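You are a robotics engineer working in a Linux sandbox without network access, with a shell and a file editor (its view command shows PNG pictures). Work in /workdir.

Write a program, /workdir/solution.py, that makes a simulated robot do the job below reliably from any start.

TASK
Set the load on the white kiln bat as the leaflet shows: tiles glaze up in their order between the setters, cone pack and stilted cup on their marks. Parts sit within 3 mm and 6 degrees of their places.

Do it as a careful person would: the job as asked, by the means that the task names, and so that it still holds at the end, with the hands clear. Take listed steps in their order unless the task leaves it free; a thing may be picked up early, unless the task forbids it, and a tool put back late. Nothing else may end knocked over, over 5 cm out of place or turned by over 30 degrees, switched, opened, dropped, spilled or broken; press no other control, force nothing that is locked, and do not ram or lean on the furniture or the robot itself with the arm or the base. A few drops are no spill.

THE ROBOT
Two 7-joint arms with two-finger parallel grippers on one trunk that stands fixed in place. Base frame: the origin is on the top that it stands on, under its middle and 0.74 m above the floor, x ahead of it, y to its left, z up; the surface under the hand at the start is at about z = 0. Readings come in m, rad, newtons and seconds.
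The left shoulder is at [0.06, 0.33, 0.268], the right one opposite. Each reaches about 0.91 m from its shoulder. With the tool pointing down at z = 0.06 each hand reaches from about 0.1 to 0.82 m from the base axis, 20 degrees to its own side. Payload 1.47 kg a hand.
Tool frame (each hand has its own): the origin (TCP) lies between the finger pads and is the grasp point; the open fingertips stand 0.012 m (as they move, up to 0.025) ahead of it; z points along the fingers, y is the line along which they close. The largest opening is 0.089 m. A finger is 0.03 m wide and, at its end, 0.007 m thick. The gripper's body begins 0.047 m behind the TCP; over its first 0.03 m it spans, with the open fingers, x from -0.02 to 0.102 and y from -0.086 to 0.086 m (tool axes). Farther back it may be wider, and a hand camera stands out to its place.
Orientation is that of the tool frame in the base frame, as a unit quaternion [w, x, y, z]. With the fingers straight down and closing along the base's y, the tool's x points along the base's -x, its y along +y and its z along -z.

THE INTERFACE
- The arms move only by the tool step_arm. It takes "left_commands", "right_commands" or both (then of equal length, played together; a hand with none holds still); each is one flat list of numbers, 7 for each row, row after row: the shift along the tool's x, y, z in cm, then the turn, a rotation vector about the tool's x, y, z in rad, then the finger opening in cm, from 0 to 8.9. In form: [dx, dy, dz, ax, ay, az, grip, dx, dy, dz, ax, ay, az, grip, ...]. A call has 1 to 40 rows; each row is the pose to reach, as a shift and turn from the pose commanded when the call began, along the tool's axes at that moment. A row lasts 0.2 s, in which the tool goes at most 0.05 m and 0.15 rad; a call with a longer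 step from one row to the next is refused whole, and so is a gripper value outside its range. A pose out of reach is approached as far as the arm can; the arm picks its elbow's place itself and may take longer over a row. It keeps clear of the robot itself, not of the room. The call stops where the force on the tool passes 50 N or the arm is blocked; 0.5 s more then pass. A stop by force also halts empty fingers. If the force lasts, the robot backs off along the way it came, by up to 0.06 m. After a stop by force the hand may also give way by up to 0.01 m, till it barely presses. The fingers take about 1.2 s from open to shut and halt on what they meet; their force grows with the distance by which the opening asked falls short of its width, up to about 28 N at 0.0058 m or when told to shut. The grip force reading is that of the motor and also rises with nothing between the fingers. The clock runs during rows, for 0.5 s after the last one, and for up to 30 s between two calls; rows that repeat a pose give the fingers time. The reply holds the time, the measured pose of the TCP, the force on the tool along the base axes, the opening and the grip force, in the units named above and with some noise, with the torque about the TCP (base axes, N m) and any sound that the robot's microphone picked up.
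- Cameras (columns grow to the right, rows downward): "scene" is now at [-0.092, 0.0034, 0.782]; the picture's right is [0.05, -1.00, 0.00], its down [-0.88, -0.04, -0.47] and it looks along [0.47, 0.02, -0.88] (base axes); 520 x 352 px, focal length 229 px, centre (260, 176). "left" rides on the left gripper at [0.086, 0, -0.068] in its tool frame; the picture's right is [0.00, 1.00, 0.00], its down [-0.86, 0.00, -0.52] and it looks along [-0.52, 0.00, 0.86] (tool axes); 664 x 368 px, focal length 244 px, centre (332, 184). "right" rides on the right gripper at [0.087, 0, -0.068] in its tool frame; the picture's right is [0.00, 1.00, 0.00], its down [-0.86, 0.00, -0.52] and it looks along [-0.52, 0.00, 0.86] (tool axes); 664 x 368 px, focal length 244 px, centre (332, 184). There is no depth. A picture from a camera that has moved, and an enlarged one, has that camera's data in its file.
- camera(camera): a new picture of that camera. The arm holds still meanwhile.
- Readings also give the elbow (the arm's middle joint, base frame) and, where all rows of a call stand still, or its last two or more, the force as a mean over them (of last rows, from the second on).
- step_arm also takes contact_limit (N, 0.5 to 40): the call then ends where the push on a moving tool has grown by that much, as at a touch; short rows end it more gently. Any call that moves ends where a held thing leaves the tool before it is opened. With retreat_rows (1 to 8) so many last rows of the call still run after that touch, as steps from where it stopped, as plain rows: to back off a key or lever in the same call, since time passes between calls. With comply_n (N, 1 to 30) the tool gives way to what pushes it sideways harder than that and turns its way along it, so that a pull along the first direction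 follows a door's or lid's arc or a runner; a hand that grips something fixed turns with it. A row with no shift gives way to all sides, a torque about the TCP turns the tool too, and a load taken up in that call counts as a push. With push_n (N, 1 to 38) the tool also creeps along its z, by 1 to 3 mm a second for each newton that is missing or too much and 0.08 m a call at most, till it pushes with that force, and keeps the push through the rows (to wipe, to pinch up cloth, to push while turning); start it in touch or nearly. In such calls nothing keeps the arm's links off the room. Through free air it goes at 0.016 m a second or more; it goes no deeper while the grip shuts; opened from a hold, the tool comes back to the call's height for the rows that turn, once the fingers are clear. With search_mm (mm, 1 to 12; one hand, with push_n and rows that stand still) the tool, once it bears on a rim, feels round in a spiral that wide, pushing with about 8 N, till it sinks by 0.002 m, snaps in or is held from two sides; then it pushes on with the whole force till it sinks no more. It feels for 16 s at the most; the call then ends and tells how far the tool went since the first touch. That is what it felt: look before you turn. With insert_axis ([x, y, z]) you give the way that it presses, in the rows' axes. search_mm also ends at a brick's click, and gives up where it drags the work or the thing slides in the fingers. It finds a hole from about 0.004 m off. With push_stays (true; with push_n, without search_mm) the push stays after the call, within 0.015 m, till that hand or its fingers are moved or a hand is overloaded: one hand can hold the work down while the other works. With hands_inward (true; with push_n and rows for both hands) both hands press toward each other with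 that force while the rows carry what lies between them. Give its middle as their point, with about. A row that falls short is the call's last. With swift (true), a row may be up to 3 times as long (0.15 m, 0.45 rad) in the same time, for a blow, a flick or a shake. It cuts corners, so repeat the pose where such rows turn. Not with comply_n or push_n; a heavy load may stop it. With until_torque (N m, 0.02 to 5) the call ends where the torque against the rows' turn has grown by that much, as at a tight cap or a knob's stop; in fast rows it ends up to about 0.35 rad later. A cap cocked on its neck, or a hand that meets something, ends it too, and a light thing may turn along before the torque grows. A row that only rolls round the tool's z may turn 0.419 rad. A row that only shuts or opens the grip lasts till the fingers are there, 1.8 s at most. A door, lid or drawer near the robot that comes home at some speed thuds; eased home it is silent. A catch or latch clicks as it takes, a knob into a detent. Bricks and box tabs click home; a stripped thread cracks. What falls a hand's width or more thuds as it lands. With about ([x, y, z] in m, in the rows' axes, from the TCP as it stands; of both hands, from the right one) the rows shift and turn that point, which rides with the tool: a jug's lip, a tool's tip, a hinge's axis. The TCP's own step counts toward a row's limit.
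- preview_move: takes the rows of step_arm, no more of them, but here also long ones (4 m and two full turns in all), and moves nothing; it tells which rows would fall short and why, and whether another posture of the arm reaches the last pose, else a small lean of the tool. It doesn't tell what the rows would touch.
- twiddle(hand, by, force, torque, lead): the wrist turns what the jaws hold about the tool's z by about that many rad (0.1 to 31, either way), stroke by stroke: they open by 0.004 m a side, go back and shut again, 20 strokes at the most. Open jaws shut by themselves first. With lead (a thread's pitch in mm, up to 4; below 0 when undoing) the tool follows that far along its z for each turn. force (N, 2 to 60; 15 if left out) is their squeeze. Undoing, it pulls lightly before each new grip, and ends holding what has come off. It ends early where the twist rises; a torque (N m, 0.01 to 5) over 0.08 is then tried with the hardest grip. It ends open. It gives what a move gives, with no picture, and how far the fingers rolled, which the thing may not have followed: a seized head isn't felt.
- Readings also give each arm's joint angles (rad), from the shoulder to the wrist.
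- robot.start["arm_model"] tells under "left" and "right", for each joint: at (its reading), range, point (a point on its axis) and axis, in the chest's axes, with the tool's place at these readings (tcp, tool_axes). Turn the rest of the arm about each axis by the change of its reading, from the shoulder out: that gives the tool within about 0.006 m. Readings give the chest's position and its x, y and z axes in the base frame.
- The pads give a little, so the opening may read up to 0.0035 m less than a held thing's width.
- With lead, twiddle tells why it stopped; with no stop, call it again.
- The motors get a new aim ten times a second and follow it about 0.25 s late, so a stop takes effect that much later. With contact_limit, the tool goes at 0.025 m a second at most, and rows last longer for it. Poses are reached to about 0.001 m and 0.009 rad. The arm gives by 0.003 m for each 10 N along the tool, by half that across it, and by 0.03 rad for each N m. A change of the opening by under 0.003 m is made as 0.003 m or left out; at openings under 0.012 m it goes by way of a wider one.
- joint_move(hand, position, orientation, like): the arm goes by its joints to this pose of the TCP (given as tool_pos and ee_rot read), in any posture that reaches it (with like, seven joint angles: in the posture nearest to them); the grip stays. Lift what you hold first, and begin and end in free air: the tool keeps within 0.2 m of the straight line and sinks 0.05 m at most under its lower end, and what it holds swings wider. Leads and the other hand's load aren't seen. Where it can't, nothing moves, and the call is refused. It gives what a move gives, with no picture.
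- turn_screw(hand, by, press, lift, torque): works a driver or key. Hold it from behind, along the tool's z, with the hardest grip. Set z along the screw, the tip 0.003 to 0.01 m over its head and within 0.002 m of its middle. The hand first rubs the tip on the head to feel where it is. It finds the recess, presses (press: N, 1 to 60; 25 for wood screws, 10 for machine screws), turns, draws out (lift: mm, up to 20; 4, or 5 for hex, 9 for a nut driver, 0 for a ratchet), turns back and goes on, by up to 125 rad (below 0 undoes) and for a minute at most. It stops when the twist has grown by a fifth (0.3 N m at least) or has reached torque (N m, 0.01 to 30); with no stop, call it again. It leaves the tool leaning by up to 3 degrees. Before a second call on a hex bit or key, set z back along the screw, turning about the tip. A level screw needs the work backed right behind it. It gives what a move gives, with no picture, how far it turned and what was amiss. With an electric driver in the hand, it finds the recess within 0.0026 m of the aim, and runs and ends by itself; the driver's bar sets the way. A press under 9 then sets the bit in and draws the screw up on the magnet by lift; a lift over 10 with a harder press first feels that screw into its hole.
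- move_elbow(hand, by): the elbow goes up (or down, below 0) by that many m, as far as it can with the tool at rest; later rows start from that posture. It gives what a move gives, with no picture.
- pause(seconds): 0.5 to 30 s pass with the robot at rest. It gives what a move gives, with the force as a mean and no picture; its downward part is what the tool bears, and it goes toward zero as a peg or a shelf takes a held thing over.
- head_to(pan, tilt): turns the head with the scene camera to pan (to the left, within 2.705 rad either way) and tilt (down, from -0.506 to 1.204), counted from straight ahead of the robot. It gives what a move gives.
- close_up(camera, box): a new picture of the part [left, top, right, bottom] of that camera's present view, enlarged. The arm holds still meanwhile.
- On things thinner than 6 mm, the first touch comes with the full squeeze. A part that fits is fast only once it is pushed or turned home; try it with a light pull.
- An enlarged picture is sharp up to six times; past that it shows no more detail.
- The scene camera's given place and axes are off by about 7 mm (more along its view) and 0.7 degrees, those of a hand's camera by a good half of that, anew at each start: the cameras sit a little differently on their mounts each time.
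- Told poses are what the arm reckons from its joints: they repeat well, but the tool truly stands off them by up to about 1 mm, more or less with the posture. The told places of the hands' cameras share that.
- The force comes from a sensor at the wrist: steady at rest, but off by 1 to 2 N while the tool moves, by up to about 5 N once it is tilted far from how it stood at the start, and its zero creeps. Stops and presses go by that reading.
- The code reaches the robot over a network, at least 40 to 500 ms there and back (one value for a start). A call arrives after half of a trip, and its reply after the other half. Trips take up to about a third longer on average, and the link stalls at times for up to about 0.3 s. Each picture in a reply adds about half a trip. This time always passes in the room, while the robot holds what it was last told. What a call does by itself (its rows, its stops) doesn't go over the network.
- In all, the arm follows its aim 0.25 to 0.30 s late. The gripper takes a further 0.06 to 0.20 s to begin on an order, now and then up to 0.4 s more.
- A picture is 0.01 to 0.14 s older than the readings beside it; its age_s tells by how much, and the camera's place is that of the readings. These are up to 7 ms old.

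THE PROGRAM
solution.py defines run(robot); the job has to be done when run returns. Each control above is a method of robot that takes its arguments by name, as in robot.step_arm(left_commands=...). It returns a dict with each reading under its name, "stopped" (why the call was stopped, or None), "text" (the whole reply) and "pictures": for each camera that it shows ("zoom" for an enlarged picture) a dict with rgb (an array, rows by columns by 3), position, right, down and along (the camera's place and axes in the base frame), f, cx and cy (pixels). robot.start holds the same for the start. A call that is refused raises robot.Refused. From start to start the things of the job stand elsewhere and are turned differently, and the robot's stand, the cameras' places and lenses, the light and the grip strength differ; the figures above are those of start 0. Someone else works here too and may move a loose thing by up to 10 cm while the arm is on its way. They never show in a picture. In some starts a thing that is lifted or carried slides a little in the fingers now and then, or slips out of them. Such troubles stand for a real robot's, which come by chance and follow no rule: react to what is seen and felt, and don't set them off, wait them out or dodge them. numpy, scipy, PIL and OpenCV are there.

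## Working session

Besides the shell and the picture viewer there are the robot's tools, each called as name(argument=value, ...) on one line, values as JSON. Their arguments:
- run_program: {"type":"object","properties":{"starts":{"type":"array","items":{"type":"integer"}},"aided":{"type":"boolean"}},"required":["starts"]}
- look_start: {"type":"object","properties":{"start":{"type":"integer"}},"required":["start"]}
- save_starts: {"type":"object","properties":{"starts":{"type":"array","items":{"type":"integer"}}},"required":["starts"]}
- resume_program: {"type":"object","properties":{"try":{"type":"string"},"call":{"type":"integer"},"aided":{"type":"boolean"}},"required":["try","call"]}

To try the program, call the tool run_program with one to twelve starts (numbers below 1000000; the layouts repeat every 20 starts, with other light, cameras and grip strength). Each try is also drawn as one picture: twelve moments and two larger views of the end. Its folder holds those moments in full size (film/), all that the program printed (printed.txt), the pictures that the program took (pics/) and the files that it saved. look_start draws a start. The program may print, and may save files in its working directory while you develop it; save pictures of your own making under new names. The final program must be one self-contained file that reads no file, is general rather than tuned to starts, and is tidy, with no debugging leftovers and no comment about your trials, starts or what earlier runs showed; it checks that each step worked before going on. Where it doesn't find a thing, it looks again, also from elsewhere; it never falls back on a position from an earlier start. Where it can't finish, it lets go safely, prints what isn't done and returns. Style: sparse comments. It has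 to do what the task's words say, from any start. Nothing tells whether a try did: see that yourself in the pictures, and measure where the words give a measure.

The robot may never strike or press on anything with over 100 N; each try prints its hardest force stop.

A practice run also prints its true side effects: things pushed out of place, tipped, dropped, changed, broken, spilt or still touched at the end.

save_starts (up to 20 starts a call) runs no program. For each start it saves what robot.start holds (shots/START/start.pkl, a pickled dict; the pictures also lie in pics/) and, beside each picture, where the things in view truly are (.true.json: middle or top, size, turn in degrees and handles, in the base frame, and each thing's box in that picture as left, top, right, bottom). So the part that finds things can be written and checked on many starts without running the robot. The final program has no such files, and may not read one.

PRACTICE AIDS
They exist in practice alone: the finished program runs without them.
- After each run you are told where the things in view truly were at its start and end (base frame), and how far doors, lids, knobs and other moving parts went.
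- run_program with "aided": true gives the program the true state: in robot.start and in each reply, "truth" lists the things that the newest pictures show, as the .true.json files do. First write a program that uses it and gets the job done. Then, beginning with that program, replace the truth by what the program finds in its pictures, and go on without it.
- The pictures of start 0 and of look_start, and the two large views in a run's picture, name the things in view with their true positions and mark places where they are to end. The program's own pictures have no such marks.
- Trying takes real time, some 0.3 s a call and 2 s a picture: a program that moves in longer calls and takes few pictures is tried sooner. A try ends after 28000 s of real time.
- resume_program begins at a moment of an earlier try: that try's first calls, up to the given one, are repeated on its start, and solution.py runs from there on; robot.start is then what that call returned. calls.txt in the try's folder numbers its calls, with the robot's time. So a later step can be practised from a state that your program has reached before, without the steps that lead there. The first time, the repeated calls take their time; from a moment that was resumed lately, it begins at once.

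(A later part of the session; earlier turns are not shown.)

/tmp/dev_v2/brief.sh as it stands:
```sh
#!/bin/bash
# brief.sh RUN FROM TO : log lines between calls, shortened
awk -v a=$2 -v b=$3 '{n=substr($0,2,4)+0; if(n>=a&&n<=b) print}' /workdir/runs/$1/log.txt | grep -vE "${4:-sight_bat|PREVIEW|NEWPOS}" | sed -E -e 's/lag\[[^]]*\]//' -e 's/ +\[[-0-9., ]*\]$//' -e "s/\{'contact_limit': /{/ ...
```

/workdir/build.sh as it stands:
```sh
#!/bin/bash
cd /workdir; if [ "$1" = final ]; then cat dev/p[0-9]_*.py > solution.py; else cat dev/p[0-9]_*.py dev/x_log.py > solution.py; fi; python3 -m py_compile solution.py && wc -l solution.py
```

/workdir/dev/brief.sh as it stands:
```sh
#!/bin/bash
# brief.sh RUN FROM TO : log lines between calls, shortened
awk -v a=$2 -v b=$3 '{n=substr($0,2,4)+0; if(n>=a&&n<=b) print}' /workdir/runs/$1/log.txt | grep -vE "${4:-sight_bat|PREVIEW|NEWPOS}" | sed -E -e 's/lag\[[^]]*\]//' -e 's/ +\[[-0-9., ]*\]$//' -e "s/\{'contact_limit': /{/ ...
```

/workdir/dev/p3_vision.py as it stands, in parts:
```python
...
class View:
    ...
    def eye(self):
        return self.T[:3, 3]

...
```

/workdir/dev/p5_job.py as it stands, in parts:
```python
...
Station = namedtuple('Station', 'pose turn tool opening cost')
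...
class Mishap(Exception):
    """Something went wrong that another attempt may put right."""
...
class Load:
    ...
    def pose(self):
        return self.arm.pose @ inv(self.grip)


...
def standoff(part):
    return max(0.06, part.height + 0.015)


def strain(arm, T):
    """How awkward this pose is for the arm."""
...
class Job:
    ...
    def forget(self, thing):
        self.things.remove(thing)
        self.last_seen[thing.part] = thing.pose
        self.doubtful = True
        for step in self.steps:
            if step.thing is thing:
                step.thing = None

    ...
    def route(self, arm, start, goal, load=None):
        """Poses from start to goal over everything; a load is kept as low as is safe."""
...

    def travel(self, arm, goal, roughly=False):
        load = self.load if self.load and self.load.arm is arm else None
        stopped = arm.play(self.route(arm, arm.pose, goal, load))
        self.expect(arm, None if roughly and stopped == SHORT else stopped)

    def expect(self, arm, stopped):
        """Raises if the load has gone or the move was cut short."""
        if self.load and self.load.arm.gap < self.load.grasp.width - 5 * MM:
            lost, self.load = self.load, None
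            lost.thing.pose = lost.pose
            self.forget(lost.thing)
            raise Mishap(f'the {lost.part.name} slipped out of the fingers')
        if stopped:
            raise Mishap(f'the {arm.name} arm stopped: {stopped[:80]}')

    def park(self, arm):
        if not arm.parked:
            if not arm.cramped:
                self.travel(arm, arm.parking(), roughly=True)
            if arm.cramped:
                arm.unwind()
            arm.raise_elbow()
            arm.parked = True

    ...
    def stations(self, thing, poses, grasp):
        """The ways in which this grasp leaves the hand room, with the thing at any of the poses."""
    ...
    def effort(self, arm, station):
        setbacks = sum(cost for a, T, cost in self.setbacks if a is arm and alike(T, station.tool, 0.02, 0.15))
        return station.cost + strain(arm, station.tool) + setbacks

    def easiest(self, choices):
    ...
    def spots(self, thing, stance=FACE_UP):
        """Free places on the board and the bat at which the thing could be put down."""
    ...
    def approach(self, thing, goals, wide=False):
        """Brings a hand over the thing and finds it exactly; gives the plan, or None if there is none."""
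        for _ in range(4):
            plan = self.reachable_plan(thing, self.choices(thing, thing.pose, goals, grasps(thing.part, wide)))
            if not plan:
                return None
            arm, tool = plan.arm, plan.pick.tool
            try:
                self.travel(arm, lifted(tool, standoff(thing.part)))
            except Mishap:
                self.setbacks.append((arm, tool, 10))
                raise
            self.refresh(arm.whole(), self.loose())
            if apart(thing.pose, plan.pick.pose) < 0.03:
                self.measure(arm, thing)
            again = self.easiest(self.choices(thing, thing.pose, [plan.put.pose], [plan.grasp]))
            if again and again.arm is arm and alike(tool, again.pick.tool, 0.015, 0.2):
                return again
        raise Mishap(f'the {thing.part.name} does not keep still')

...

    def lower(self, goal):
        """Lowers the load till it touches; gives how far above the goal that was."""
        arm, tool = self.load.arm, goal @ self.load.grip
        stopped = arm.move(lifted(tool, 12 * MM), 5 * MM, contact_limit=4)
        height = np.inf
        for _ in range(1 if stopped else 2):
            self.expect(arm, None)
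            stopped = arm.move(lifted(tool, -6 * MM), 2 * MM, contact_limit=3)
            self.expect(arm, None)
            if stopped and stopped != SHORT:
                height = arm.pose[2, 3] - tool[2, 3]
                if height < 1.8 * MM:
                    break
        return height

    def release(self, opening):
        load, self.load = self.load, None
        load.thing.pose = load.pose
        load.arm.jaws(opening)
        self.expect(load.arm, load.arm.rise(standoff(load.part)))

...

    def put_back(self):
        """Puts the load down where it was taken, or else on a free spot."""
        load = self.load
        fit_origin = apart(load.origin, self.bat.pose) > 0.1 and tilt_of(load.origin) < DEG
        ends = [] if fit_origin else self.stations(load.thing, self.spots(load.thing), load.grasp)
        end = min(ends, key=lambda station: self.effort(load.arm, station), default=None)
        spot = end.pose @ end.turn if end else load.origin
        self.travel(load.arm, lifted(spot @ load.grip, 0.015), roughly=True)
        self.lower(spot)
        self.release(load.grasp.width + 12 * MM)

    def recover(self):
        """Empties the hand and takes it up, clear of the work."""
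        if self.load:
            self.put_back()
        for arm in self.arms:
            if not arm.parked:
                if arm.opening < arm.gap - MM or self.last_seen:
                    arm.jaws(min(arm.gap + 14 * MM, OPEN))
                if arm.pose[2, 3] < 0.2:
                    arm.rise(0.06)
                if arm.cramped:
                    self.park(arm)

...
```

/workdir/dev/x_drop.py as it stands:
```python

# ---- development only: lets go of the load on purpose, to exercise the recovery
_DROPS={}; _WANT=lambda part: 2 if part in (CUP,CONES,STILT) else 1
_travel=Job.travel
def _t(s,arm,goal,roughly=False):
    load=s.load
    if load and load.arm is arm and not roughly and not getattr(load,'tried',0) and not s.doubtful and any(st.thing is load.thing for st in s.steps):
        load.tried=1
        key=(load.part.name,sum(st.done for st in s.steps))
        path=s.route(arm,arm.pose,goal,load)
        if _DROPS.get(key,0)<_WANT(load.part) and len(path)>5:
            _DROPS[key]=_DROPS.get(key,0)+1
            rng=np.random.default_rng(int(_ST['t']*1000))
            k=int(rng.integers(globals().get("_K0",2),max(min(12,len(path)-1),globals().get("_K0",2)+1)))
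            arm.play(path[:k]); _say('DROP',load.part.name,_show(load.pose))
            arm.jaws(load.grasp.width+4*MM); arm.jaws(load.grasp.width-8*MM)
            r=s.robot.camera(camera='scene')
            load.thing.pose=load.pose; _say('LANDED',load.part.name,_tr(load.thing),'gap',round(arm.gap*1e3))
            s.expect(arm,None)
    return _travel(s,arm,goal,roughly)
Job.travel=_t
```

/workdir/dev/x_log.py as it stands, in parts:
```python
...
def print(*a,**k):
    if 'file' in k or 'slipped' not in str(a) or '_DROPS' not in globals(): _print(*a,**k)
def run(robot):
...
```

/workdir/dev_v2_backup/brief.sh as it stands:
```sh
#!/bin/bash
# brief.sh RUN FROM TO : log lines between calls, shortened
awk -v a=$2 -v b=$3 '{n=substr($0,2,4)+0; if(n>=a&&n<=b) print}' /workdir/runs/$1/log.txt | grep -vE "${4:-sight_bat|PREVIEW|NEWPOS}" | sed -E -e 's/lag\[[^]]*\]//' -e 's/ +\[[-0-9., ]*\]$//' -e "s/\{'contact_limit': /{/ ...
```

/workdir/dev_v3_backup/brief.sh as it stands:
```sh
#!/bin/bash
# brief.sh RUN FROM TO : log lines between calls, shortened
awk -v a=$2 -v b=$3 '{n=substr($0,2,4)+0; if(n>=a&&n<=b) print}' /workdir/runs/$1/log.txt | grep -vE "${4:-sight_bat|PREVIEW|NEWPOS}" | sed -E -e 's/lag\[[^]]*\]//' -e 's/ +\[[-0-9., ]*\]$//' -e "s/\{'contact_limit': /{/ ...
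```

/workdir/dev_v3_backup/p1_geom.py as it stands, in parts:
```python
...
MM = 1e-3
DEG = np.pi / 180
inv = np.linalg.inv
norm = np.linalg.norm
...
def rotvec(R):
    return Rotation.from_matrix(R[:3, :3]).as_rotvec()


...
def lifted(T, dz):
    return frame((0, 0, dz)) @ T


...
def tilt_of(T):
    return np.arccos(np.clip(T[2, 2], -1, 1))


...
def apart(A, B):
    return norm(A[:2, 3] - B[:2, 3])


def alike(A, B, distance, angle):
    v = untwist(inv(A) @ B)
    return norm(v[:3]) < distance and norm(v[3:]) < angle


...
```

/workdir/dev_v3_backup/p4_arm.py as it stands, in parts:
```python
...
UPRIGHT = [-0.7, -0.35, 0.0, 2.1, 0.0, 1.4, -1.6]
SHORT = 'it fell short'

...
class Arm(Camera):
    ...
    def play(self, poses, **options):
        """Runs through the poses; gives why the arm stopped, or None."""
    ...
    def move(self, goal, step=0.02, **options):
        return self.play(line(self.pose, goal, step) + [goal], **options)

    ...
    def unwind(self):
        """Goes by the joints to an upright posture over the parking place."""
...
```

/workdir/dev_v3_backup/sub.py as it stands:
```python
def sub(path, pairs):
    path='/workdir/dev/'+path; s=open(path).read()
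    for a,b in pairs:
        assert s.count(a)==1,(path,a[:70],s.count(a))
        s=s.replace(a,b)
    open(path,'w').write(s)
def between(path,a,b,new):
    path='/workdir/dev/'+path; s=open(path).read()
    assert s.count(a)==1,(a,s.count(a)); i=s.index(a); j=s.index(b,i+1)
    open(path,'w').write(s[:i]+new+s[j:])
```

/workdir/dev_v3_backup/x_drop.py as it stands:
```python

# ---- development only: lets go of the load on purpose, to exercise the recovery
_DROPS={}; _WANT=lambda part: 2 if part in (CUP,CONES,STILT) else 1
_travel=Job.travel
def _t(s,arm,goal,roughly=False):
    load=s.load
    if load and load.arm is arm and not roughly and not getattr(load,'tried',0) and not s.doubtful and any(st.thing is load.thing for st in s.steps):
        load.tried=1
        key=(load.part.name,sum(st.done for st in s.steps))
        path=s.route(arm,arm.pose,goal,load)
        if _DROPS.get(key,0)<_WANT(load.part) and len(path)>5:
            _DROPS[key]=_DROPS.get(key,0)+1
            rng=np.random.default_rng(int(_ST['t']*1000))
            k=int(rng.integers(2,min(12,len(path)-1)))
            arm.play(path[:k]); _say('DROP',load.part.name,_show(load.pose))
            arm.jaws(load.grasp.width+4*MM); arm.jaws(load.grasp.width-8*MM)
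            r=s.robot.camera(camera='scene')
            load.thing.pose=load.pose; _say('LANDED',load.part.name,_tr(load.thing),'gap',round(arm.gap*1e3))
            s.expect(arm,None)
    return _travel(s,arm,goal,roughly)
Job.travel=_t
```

```bash
cd /workdir; awk '{n=substr($0,2,4)+0; if(n>=149&&n<=174) print}' runs/023_start1/log.txt | grep -v sight_bat | cut -c1-230; echo; dev/brief.sh 023_start9 200 216 sight_bat 200; echo; dev/brief.sh 023_start18 128 142 sight_bat 200
```

```text
[151  323.4]       l 36r->(336.4,306.7,103.5 y89.1 t29.3) lag[0.6, 0.7, 0.2, 0.1, -0.3, 0.5] gap65.9 F[0.3, 0.2, -0.1]   [0.6, -0.5, -0.9, 2.8, 0.1, 0.8, 1.2]
[153  323.4]       < measure  green tile(336.0,280.5,37.7 y-86.2 t89.2)q0.99 TRUE[337, 286, 37] y81.0 t90 
[153  323.4]     < approach plan(left c14.8 G(-5.7,0.0,26.3 y0.0 t60.2) o66,66 (336.3,306.7,43.8 y89.4 t29.1)->(252.4,-50.4,54.3 y51.1 t60.2))  
[154  327.8]       l 17r->(336.3,306.7,43.8 y89.4 t29.1) lag[-0.0, -0.7, -0.5, -0.2, 0.5, -0.1] gap65.9 F[0.4, 0.1, -0.2] {'contact_limit': 5}  [0.9, -0.3, -1.2, 2.9, 0.3, 0.6, 1.0]
[155  329.4]       l 2r->(335.6,306.9,44.3 y89.6 t28.6) lag[0.0, 0.1, -0.1, 0.0, 0.0, 0.0] gap49.9 F[0.4, 0.2, 0.2]   
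[157  331.4]       l 6r->(335.7,307.0,64.4 y89.6 t28.6) lag[0.6, 0.3, 0.6, -0.1, -0.1, -0.1] gap49.9 F[0.0, 0.1, -0.8]   
[157  331.4]     < pick  q0.94,0.93 grip[0.4, -0.0, -1.8, 0.2, 2.3, 0.0] bias[-0.0, -0.0, -0.0, -0.0, 0.2, -0.0] 
[158  338.5]     l 36r->(251.4,-51.4,90.8 y51.2 t62.4) lag[36.8, 0.5, -5.9, 1.0, -2.7, -0.4] gap49.9 F[0.2, 0.1, -0.6]  STOP it fell short [1.3, 0.5, 0.1, 1.8, -0.7, 1.7, 2.7]
[158  338.5]   ! set_aside Mishap('the left arm stopped: it fell short')
[158  338.5] ! right Mishap('the left arm stopped: it fell short')
[158  338.5] > recover
[158  338.5]   > put_back
[159  342.5]     l 40r->(213.1,264.2,54.8 y-124.3 t62.4) lag[115.3, -156.5, 29.5, 79.4, -0.7, -42.9] gap49.9 F[0.7, 0.0, -0.9]  STOP it fell short [1.0, -0.7, -0.4, 3.1, -2.6, 0.4, 2.5]
[160  343.5]       l 43r->(213.1,264.2,51.8 y-124.3 t62.4) lag[118.1, -156.5, 28.4, 79.4, -0.7, -42.9] gap49.9 F[0.6, 0.1, -0.9] {'contact_limit': 4} STOP it fell short [1.0, -0.7, -0.4, 3.1, -2.6, 0.4, 2.5]
[161  345.7]       l 107r->(213.1,264.2,33.8 y-124.3 t62.4) lag[131.2, -152.8, 19.3, 77.9, -0.7, -41.8] gap49.9 F[0.2, -0.3, -0.6] {'contact_limit': 3} STOP it fell short [0.7, -0.7, 0.1, 3.1, -2.8, 0.3, 2.9]
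[161  345.7]     < lower inf  
[162  346.9]     NEWPOS green unfired tile [334, 50, 27] 96.0 tilt 158
[162  346.9]     l 2r->(295.3,113.2,140.6 y-35.9 t61.1) lag[-0.1, 0.1, 0.1, -0.0, -0.0, -0.0] gap62.1 F[0.3, -0.3, -0.3]   
[163  347.8]     l 8r->(295.3,113.1,200.5 y-35.9 t61.1) lag[-52.5, -0.2, 29.0, -0.0, -0.0, -0.0] gap62.1 F[0.3, -0.2, -0.1]  STOP it fell short [0.7, -0.7, 0.1, 3.1, -2.8, 0.3, 2.9]
[163  347.8]   ! put_back Mishap('the left arm stopped: it fell short')
[163  347.8] ! recover Mishap('the left arm stopped: it fell short')
[163  347.8] > recover
[164  348.6]   l 8r->(295.3,113.1,200.5 y-35.9 t61.1) lag[-52.5, -0.2, 29.0, -0.0, -0.0, -0.0] gap62.1 F[0.3, -0.3, -0.1]  STOP it fell short [0.7, -0.7, 0.0, 3.1, -2.8, 0.3, 2.9]
[165  349.4]   l 22r->(295.3,113.1,360.0 y-35.9 t61.1) lag[-192.2, -0.8, 106.0, -0.0, -0.0, -0.0] gap62.1 F[0.2, -0.3, -0.1]  STOP it fell short [0.7, -0.7, 0.1, 3.1, -2.8, 0.3, 2.9]
[166  355.3]   ELBOW joint_move [-0.7, -0.3, -0.0, 2.0, -0.0, 1.5, -1.6] None
[166  355.3] > review
[167  361.6]   l 28r->(242.1,-2.9,240.0 y-151.5 t0.0) lag[0.7, 0.2, -0.4, -0.3, 0.3, -0.2] gap89.0 F[0.1, -0.2, -0.6]   [0.2, -0.4, 0.8, 2.3, 0.3, 1.2, -1.9]
[169  361.6]     < measure  setter(243.5,75.7,64.0 y-84.2 t0.0)q1.00,0.99 TRUE[244, 75, 81] y-84.0 t0 
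[169  361.6]   < inspect  SEAT setter(-54.4,0.5,36.0 y-0.2 t0.0) err 0.8mm 0.2deg 
[169  361.6] > attempt green tile step
[169  361.6]   > approach green tile(300.6,109.2,112.6 y-36.1 t1.3) [(242.9,76.3,100.0 y-83.9 t0.0)]
[171  365.0]     l 10r->(301.0,108.9,197.2 y-126.1 t1.3) lag[-0.6, -0.9, 0.0, 0.3, 0.0, 0.0] gap65.9 F[0.1, -0.1, -0.3]   
[173  365.0]     ! measure Mishap('the green tile is not where it was')
[173  365.0]   ! approach Mishap('the green tile is not where it was')
[173  365.0] ! attempt Mishap('the green tile is not where it was')
[173  365.0] > recover
[174  366.8]   l 2r->(302.1,108.9,197.2 y-126.1 t1.0) lag[-0.1, 0.1, 0.2, 0.0, -0.0, -0.0] gap80.0 F[0.1, 0.0, -0.3]   

200 < regauge  q0.90,0.93 free[0.1, -0.4, 0.6, -0.0, -1.6, -0.0] used[0.0, -0.4, 0.6, 0.0, -0.0, 0.1](363.4,285.3,47.6 y-93.7 t0.1) TRUE[363, 285, 54] y176.0 t1 
201 l 8r->(364.7,291.4,50.0 y-93.9 t60.9)  gap49.9  {4}  
202 l 12r->(364.7,291.4,32.0 y-93.9 t60.9)  gap49.9  {3} STOP row 9 (left hand): the force on the tool changed by as much as was asked; the c
202 < lower 0.0006  
203 l 2r->(365.2,291.9,38.6 y-93.9 t60.9)  gap65.9    
204 l 8r->(365.2,291.9,98.5 y-93.9 t60.9)  gap65.9    
205 < measure  green tile(364.2,285.6,12.0 y-93.7)q0.99,0.49,0.99 TRUE[364, 285, 18] y176.0 t0 
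205 < set_aside True  
205 > review
206 l 24r->(250.3,5.8,240.0 y-149.7)  gap88.9 
208 < measure  setter(256.6,84.5,64.0 y-87.9)q1.00,0.97 TRUE[257, 85, 81] y-88.0 t0 
208 < inspect  SEAT setter(-54.6,0.1,36.0 y0.0) err 0.4mm 0.0deg 
208 > attempt green tile step
208 > approach green tile(364.2,285.6,12.0 y-93.7) [(256.4,84.9,100.0 y-88.0)]
210 l 18r->(364.2,285.6,96.6 y-93.7)  gap65.9 
212 < measure  green tile(364.5,284.7,12.0 y-93.7)q0.99,0.49,0.99 TRUE[364, 285, 18] y176.0 t0 
212 < approach plan(left c0.0 G(0.0,0.0,24.6 y0.0) o66,66 (364.5,284.7,36.6 y-93.7)->(256.4,84.9,124.6 y-88.0))  
213 NEWPOS green unfired tile [269, 269, 18] 177.0 tilt 0
213 l 17r->(364.5,284.7,36.6 y-93.7)  gap65.9  {5}
214 l 2r->(365.3,285.3,37.1 y-93.4 t0.3)  gap42.1    
214 ! pick Mishap('the fingers did not close on the green tile')
214 ! attempt Mishap('the fingers did not close on the green tile')
214 > recover
215 l 8r->(365.3,285.2,97.1 y-93.4 t0.3)  gap42.1    
215 > attempt green tile step
215 > approach green tile(364.5,284.7,12.0 y-93.7) [(256.4,84.9,100.0 y-88.0)]

128 l 2r->(230.1,175.1,88.7 y-88.5 t0.3)  gap66.0    
129 l 9r->(230.1,175.0,148.7 y-88.5 t0.3)  gap66.0    
131 < measure  yellow tile(229.4,175.0,64.0 y-88.5)q0.99,0.99,0.99 TRUE[230, 175, 70] y-88.0 t0 
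131 < inspect  SEAT yellow tile(-55.4,-0.6,36.0 y-0.5) err 0.7mm 0.5deg 
132 ELBOW move_elbow [0.8, -0.8, -0.1, 2.9, -0.1, 1.0, -0.7] None
132 > attempt setter step
132 > approach setter(337.3,413.6,18.0 y27.5) [(230.0,174.6,64.0 y-88.0)]
134 l 24r->(337.3,413.6,119.6 y27.5)  gap66.0 
136 < measure  setter(337.3,413.0,18.0 y27.4)q1.00,1.00 TRUE[338, 414, 35] y27.0 t0 
136 < approach plan(left c1.4 G(0.0,0.0,41.6 y0.0) o66,66 (337.3,413.0,59.6 y27.4)->(230.0,174.6,105.6 y-88.0))  
137 NEWPOS tile setter [332, 356, 35] 25.0 tilt 0
137 l 17r->(337.3,413.0,59.6 y27.4)  gap66.0  {5} STOP row 14 (left hand): the force on the tool changed by as much as was asked; the
137 ! pick Mishap('the left arm stopped: stopped in row 14 (left hand): the force on the tool changed by as much as was a')
137 ! attempt Mishap('the left arm stopped: stopped in row 14 (left hand): the force on the tool changed by as much as was a')
137 > recover
138 l 9r->(337.6,413.0,136.6 y27.5 t0.3)  gap66.0    
138 > attempt setter step
138 > approach setter(337.3,413.0,18.0 y27.4) [(230.0,174.6,64.0 y-88.0)]
140 l 8r->(338.7,413.8,122.6 y27.4 t14.3)  gap66.0    
141 < refresh  stilt(314.7,-87.0,12.0 y31.5)+7 setter(331.3,355.6,18.0 y25.5)+58 
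```

```bash
cd /workdir/dev; python3 - <<'E'
from sub import *
between('p5_job.py',"    def travel(self, arm, goal, roughly=False):","    def park",'''    def travel(self, arm, goal, roughly=False):
        load = self.load if self.load and self.load.arm is arm else None
        stopped = arm.play(self.route(arm, arm.pose, goal, load))
        self.check_load()
        if stopped and not (roughly and stopped == SHORT):
            self.setbacks.append((arm, goal, 10))
            self.expect(arm, stopped)

    def check_load(self):
        if self.load and self.load.arm.gap < self.load.grasp.width - 5 * MM:
            lost, self.load = self.load, None
            lost.thing.pose = lost.pose
            self.forget(lost.thing)
            raise Mishap(f'the {lost.part.name} slipped out of the fingers')

    def expect(self, arm, stopped):
        """Raises if the load has gone or the move was cut short."""
        self.check_load()
        if stopped:
            raise Mishap(f'the {arm.name} arm stopped ({stopped})')

''')
between('p5_job.py',"    def lower(self, goal):","    def release",'''    def lower(self, goal):
        """Lowers the load till it touches; gives how far above the goal that was."""
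        arm, tool = self.load.arm, goal @ self.load.grip

        def touches(height, step, limit):
            stopped = arm.move(lifted(tool, height), step, contact_limit=limit)
            self.expect(arm, stopped == SHORT and stopped)
            return bool(stopped)

        height = np.inf
        for _ in range(1 if touches(12 * MM, 5 * MM, 4) else 2):
            if height > 1.8 * MM and touches(-6 * MM, 2 * MM, 3):
                height = arm.pose[2, 3] - tool[2, 3]
        return height

''')
between('p5_job.py',"    def put_back(self):","    def recover",'''    def put_back(self):
        """Puts the load down where it was taken, or else on a free spot."""
        load, arm = self.load, self.load.arm
        if arm.cramped:
            arm.unwind()
        unfit = apart(load.origin, self.bat.pose) < 0.1 or tilt_of(load.origin) > DEG
        ends = [Station(load.origin, np.eye(4), load.origin @ load.grip, 0, 12 * unfit - 2)]
        ends += self.stations(load.thing, self.spots(load.thing), load.grasp)
        end = min(ends, key=lambda station: self.effort(arm, station))
        self.travel(arm, lifted(end.pose @ end.turn @ load.grip, 0.015))
        self.lower(end.pose @ end.turn)
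        self.release(load.grasp.width + 12 * MM)

''')
sub('p5_job.py',[
("""            try:
                self.travel(arm, lifted(tool, standoff(thing.part)))
            except Mishap:
                self.setbacks.append((arm, tool, 10))
                raise
""","""            self.travel(arm, lifted(tool, standoff(thing.part)))
"""),
("""        setbacks = sum(cost for a, T, cost in self.setbacks if a is arm and alike(T, station.tool, 0.02, 0.15))
        return station.cost + strain(arm, station.tool) + setbacks
""","""        setbacks = sum(cost for a, T, cost in self.setbacks if a is arm and apart(T, station.tool) < 0.02
                       and norm(rotvec(inv(T) @ station.tool)) < 0.15)
        return station.cost + strain(arm, station.tool) + setbacks
""")])
sub('p4_arm.py',[("SHORT = 'it fell short'","SHORT = 'out of reach'")])
E
sed -i 's/s.expect(arm,None)/s.check_load()/' x_drop.py; grep -n "expect(" p5_job.py; cd ..; ./build.sh; awk 'length>120{print FILENAME": "FNR": "length}' dev/p*.py
```

```text
213:            self.expect(arm, stopped)
222:    def expect(self, arm, stopped):
498:        self.expect(arm, arm.play(line(arm.pose, above, 5 * MM) + line(above, tool, 5 * MM) + [tool], contact_limit=5))
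513:        self.expect(arm, arm.move(lifted(arm.pose, 0.02), 8 * MM))
555:            self.expect(arm, stopped == SHORT and stopped)
568:        self.expect(load.arm, load.arm.rise(standoff(load.part)))
585:            self.expect(arm, arm.move(lifted(arm.pose, 0.02), 8 * MM))
1762 solution.py
```

```bash
cd /workdir; sed -i "s/: _print(\*a,\*\*k)/: _print(*(a if 'file' in k or 'Traceback' in str(a) or 'Error' in str(a) else [str(x)[:110] for x in a]),**k)/" dev/x_log.py; grep -n "_print" dev/x_log.py; ./build.sh
```

```text
107:_print=print
109:    if 'file' in k or 'slipped' not in str(a) or '_DROPS' not in globals(): _print(*(a if 'file' in k or 'Traceback' in str(a) or 'Error' in str(a) else [str(x)[:110] for x in a]),**k)
1762 solution.py
```

run_program(starts=[217])

```text
start 217: the program ran to its end; ended at 431 s after 220 calls; force stops 0; side effects: none; picture: runs/024_start217/film.png
truly, at the start (base frame, m): test kiln bat middle [0.25, 0.015, 0.022], turned -91.0 degrees; blue unfired tile middle [0.387, -0.108, 0.026], turned -91.0 degrees; tile setter middle [0.238, 0.255, 0.035], turned -87.0 degrees; yellow unfired tile middle [0.389, -0.028, 0.026], turned -91.0 degrees; tile setter middle [0.38, 0.304, 0.035], turned 20.0 degrees; green unfired tile middle [0.392, 0.132, 0.026], turned -91.0 degrees; tile setter middle [0.229, -0.225, 0.035], turned -86.0 degrees; pink unfired tile middle [0.39, 0.052, 0.026], turned -91.0 degrees; witness cone pack middle [0.393, -0.175, 0.041], turned -5.0 degrees; three point stilt middle [0.327, -0.192, 0.02], turned -91.0 degrees; teal unfired cup middle [0.388, -0.286, 0.036], turned 44.0 degrees; kiln load leaflet middle [0.554, -0.002, 0.133], turned -91.0 degrees; kiln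 load ware board middle [0.302, 0.014, 0.01], turned -91.0 degrees; teal t-shirt middle [0.268, -0.465, 0.035], its own corners (two of the hem, then the upper outer ends) [[0.188, -0.459, 0.002], [0.267, -0.439, 0.001], [0.286, -0.563, 0.001], [0.208, -0.391, 0.003]], the middle of its top edge [0.361, -0.517, 0.002], 18% lying open; blue towel middle [0.327, 0.491, 0.019], its own corners [[0.384, 0.573, 0.001], [0.434, 0.426, 0.002], [0.338, 0.416, 0.029], [0.213, 0.531, 0.001]], 25% lying open
truly, at the end (base frame, m): test kiln bat middle [0.25, 0.015, 0.022], turned -91.0 degrees; blue unfired tile middle [0.251, 0.069, 0.034], turned -91.0 degrees; tile setter middle [0.251, 0.071, 0.045], turned -91.0 degrees; yellow unfired tile middle [0.251, 0.069, 0.07], turned -91.0 degrees; tile setter middle [0.251, 0.07, 0.081], turned -91.0 degrees; green unfired tile middle [0.251, 0.07, 0.106], turned -91.0 degrees; tile setter middle [0.251, 0.069, 0.117], turned -91.0 degrees; pink unfired tile middle [0.252, 0.07, 0.142], turned -91.0 degrees; witness cone pack middle [0.284, -0.054, 0.057], turned -91.0 degrees; three point stilt middle [0.229, -0.053, 0.036], turned -91.0 degrees; teal unfired cup middle [0.224, -0.053, 0.067], turned 45.0 degrees; blue towel middle [0.327, 0.491, 0.019], its own corners [[0.384, 0.573, 0.001], [0.434, 0.426, 0.002], [0.338, 0.416, 0.029], [0.213, 0.531, 0.001]], 25% lying open; teal t-shirt middle [0.268, -0.465, 0.035], its own corners (two of the hem, then the upper outer ends) [[0.188, -0.459, 0.002], [0.267, -0.439, 0.001], [0.286, -0.563, 0.001], [0.208, -0.391, 0.003]], the middle of its top edge [0.361, -0.517, 0.002], 18% lying open; folded teal t-shirt middle [0.105, -0.718, 0.031], turned -89.0 degrees; folded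 teal t-shirt middle [0.114, -0.713, 0.01], turned -91.0 degrees
The load is set.
calls 220 sim 431s real 196s
```

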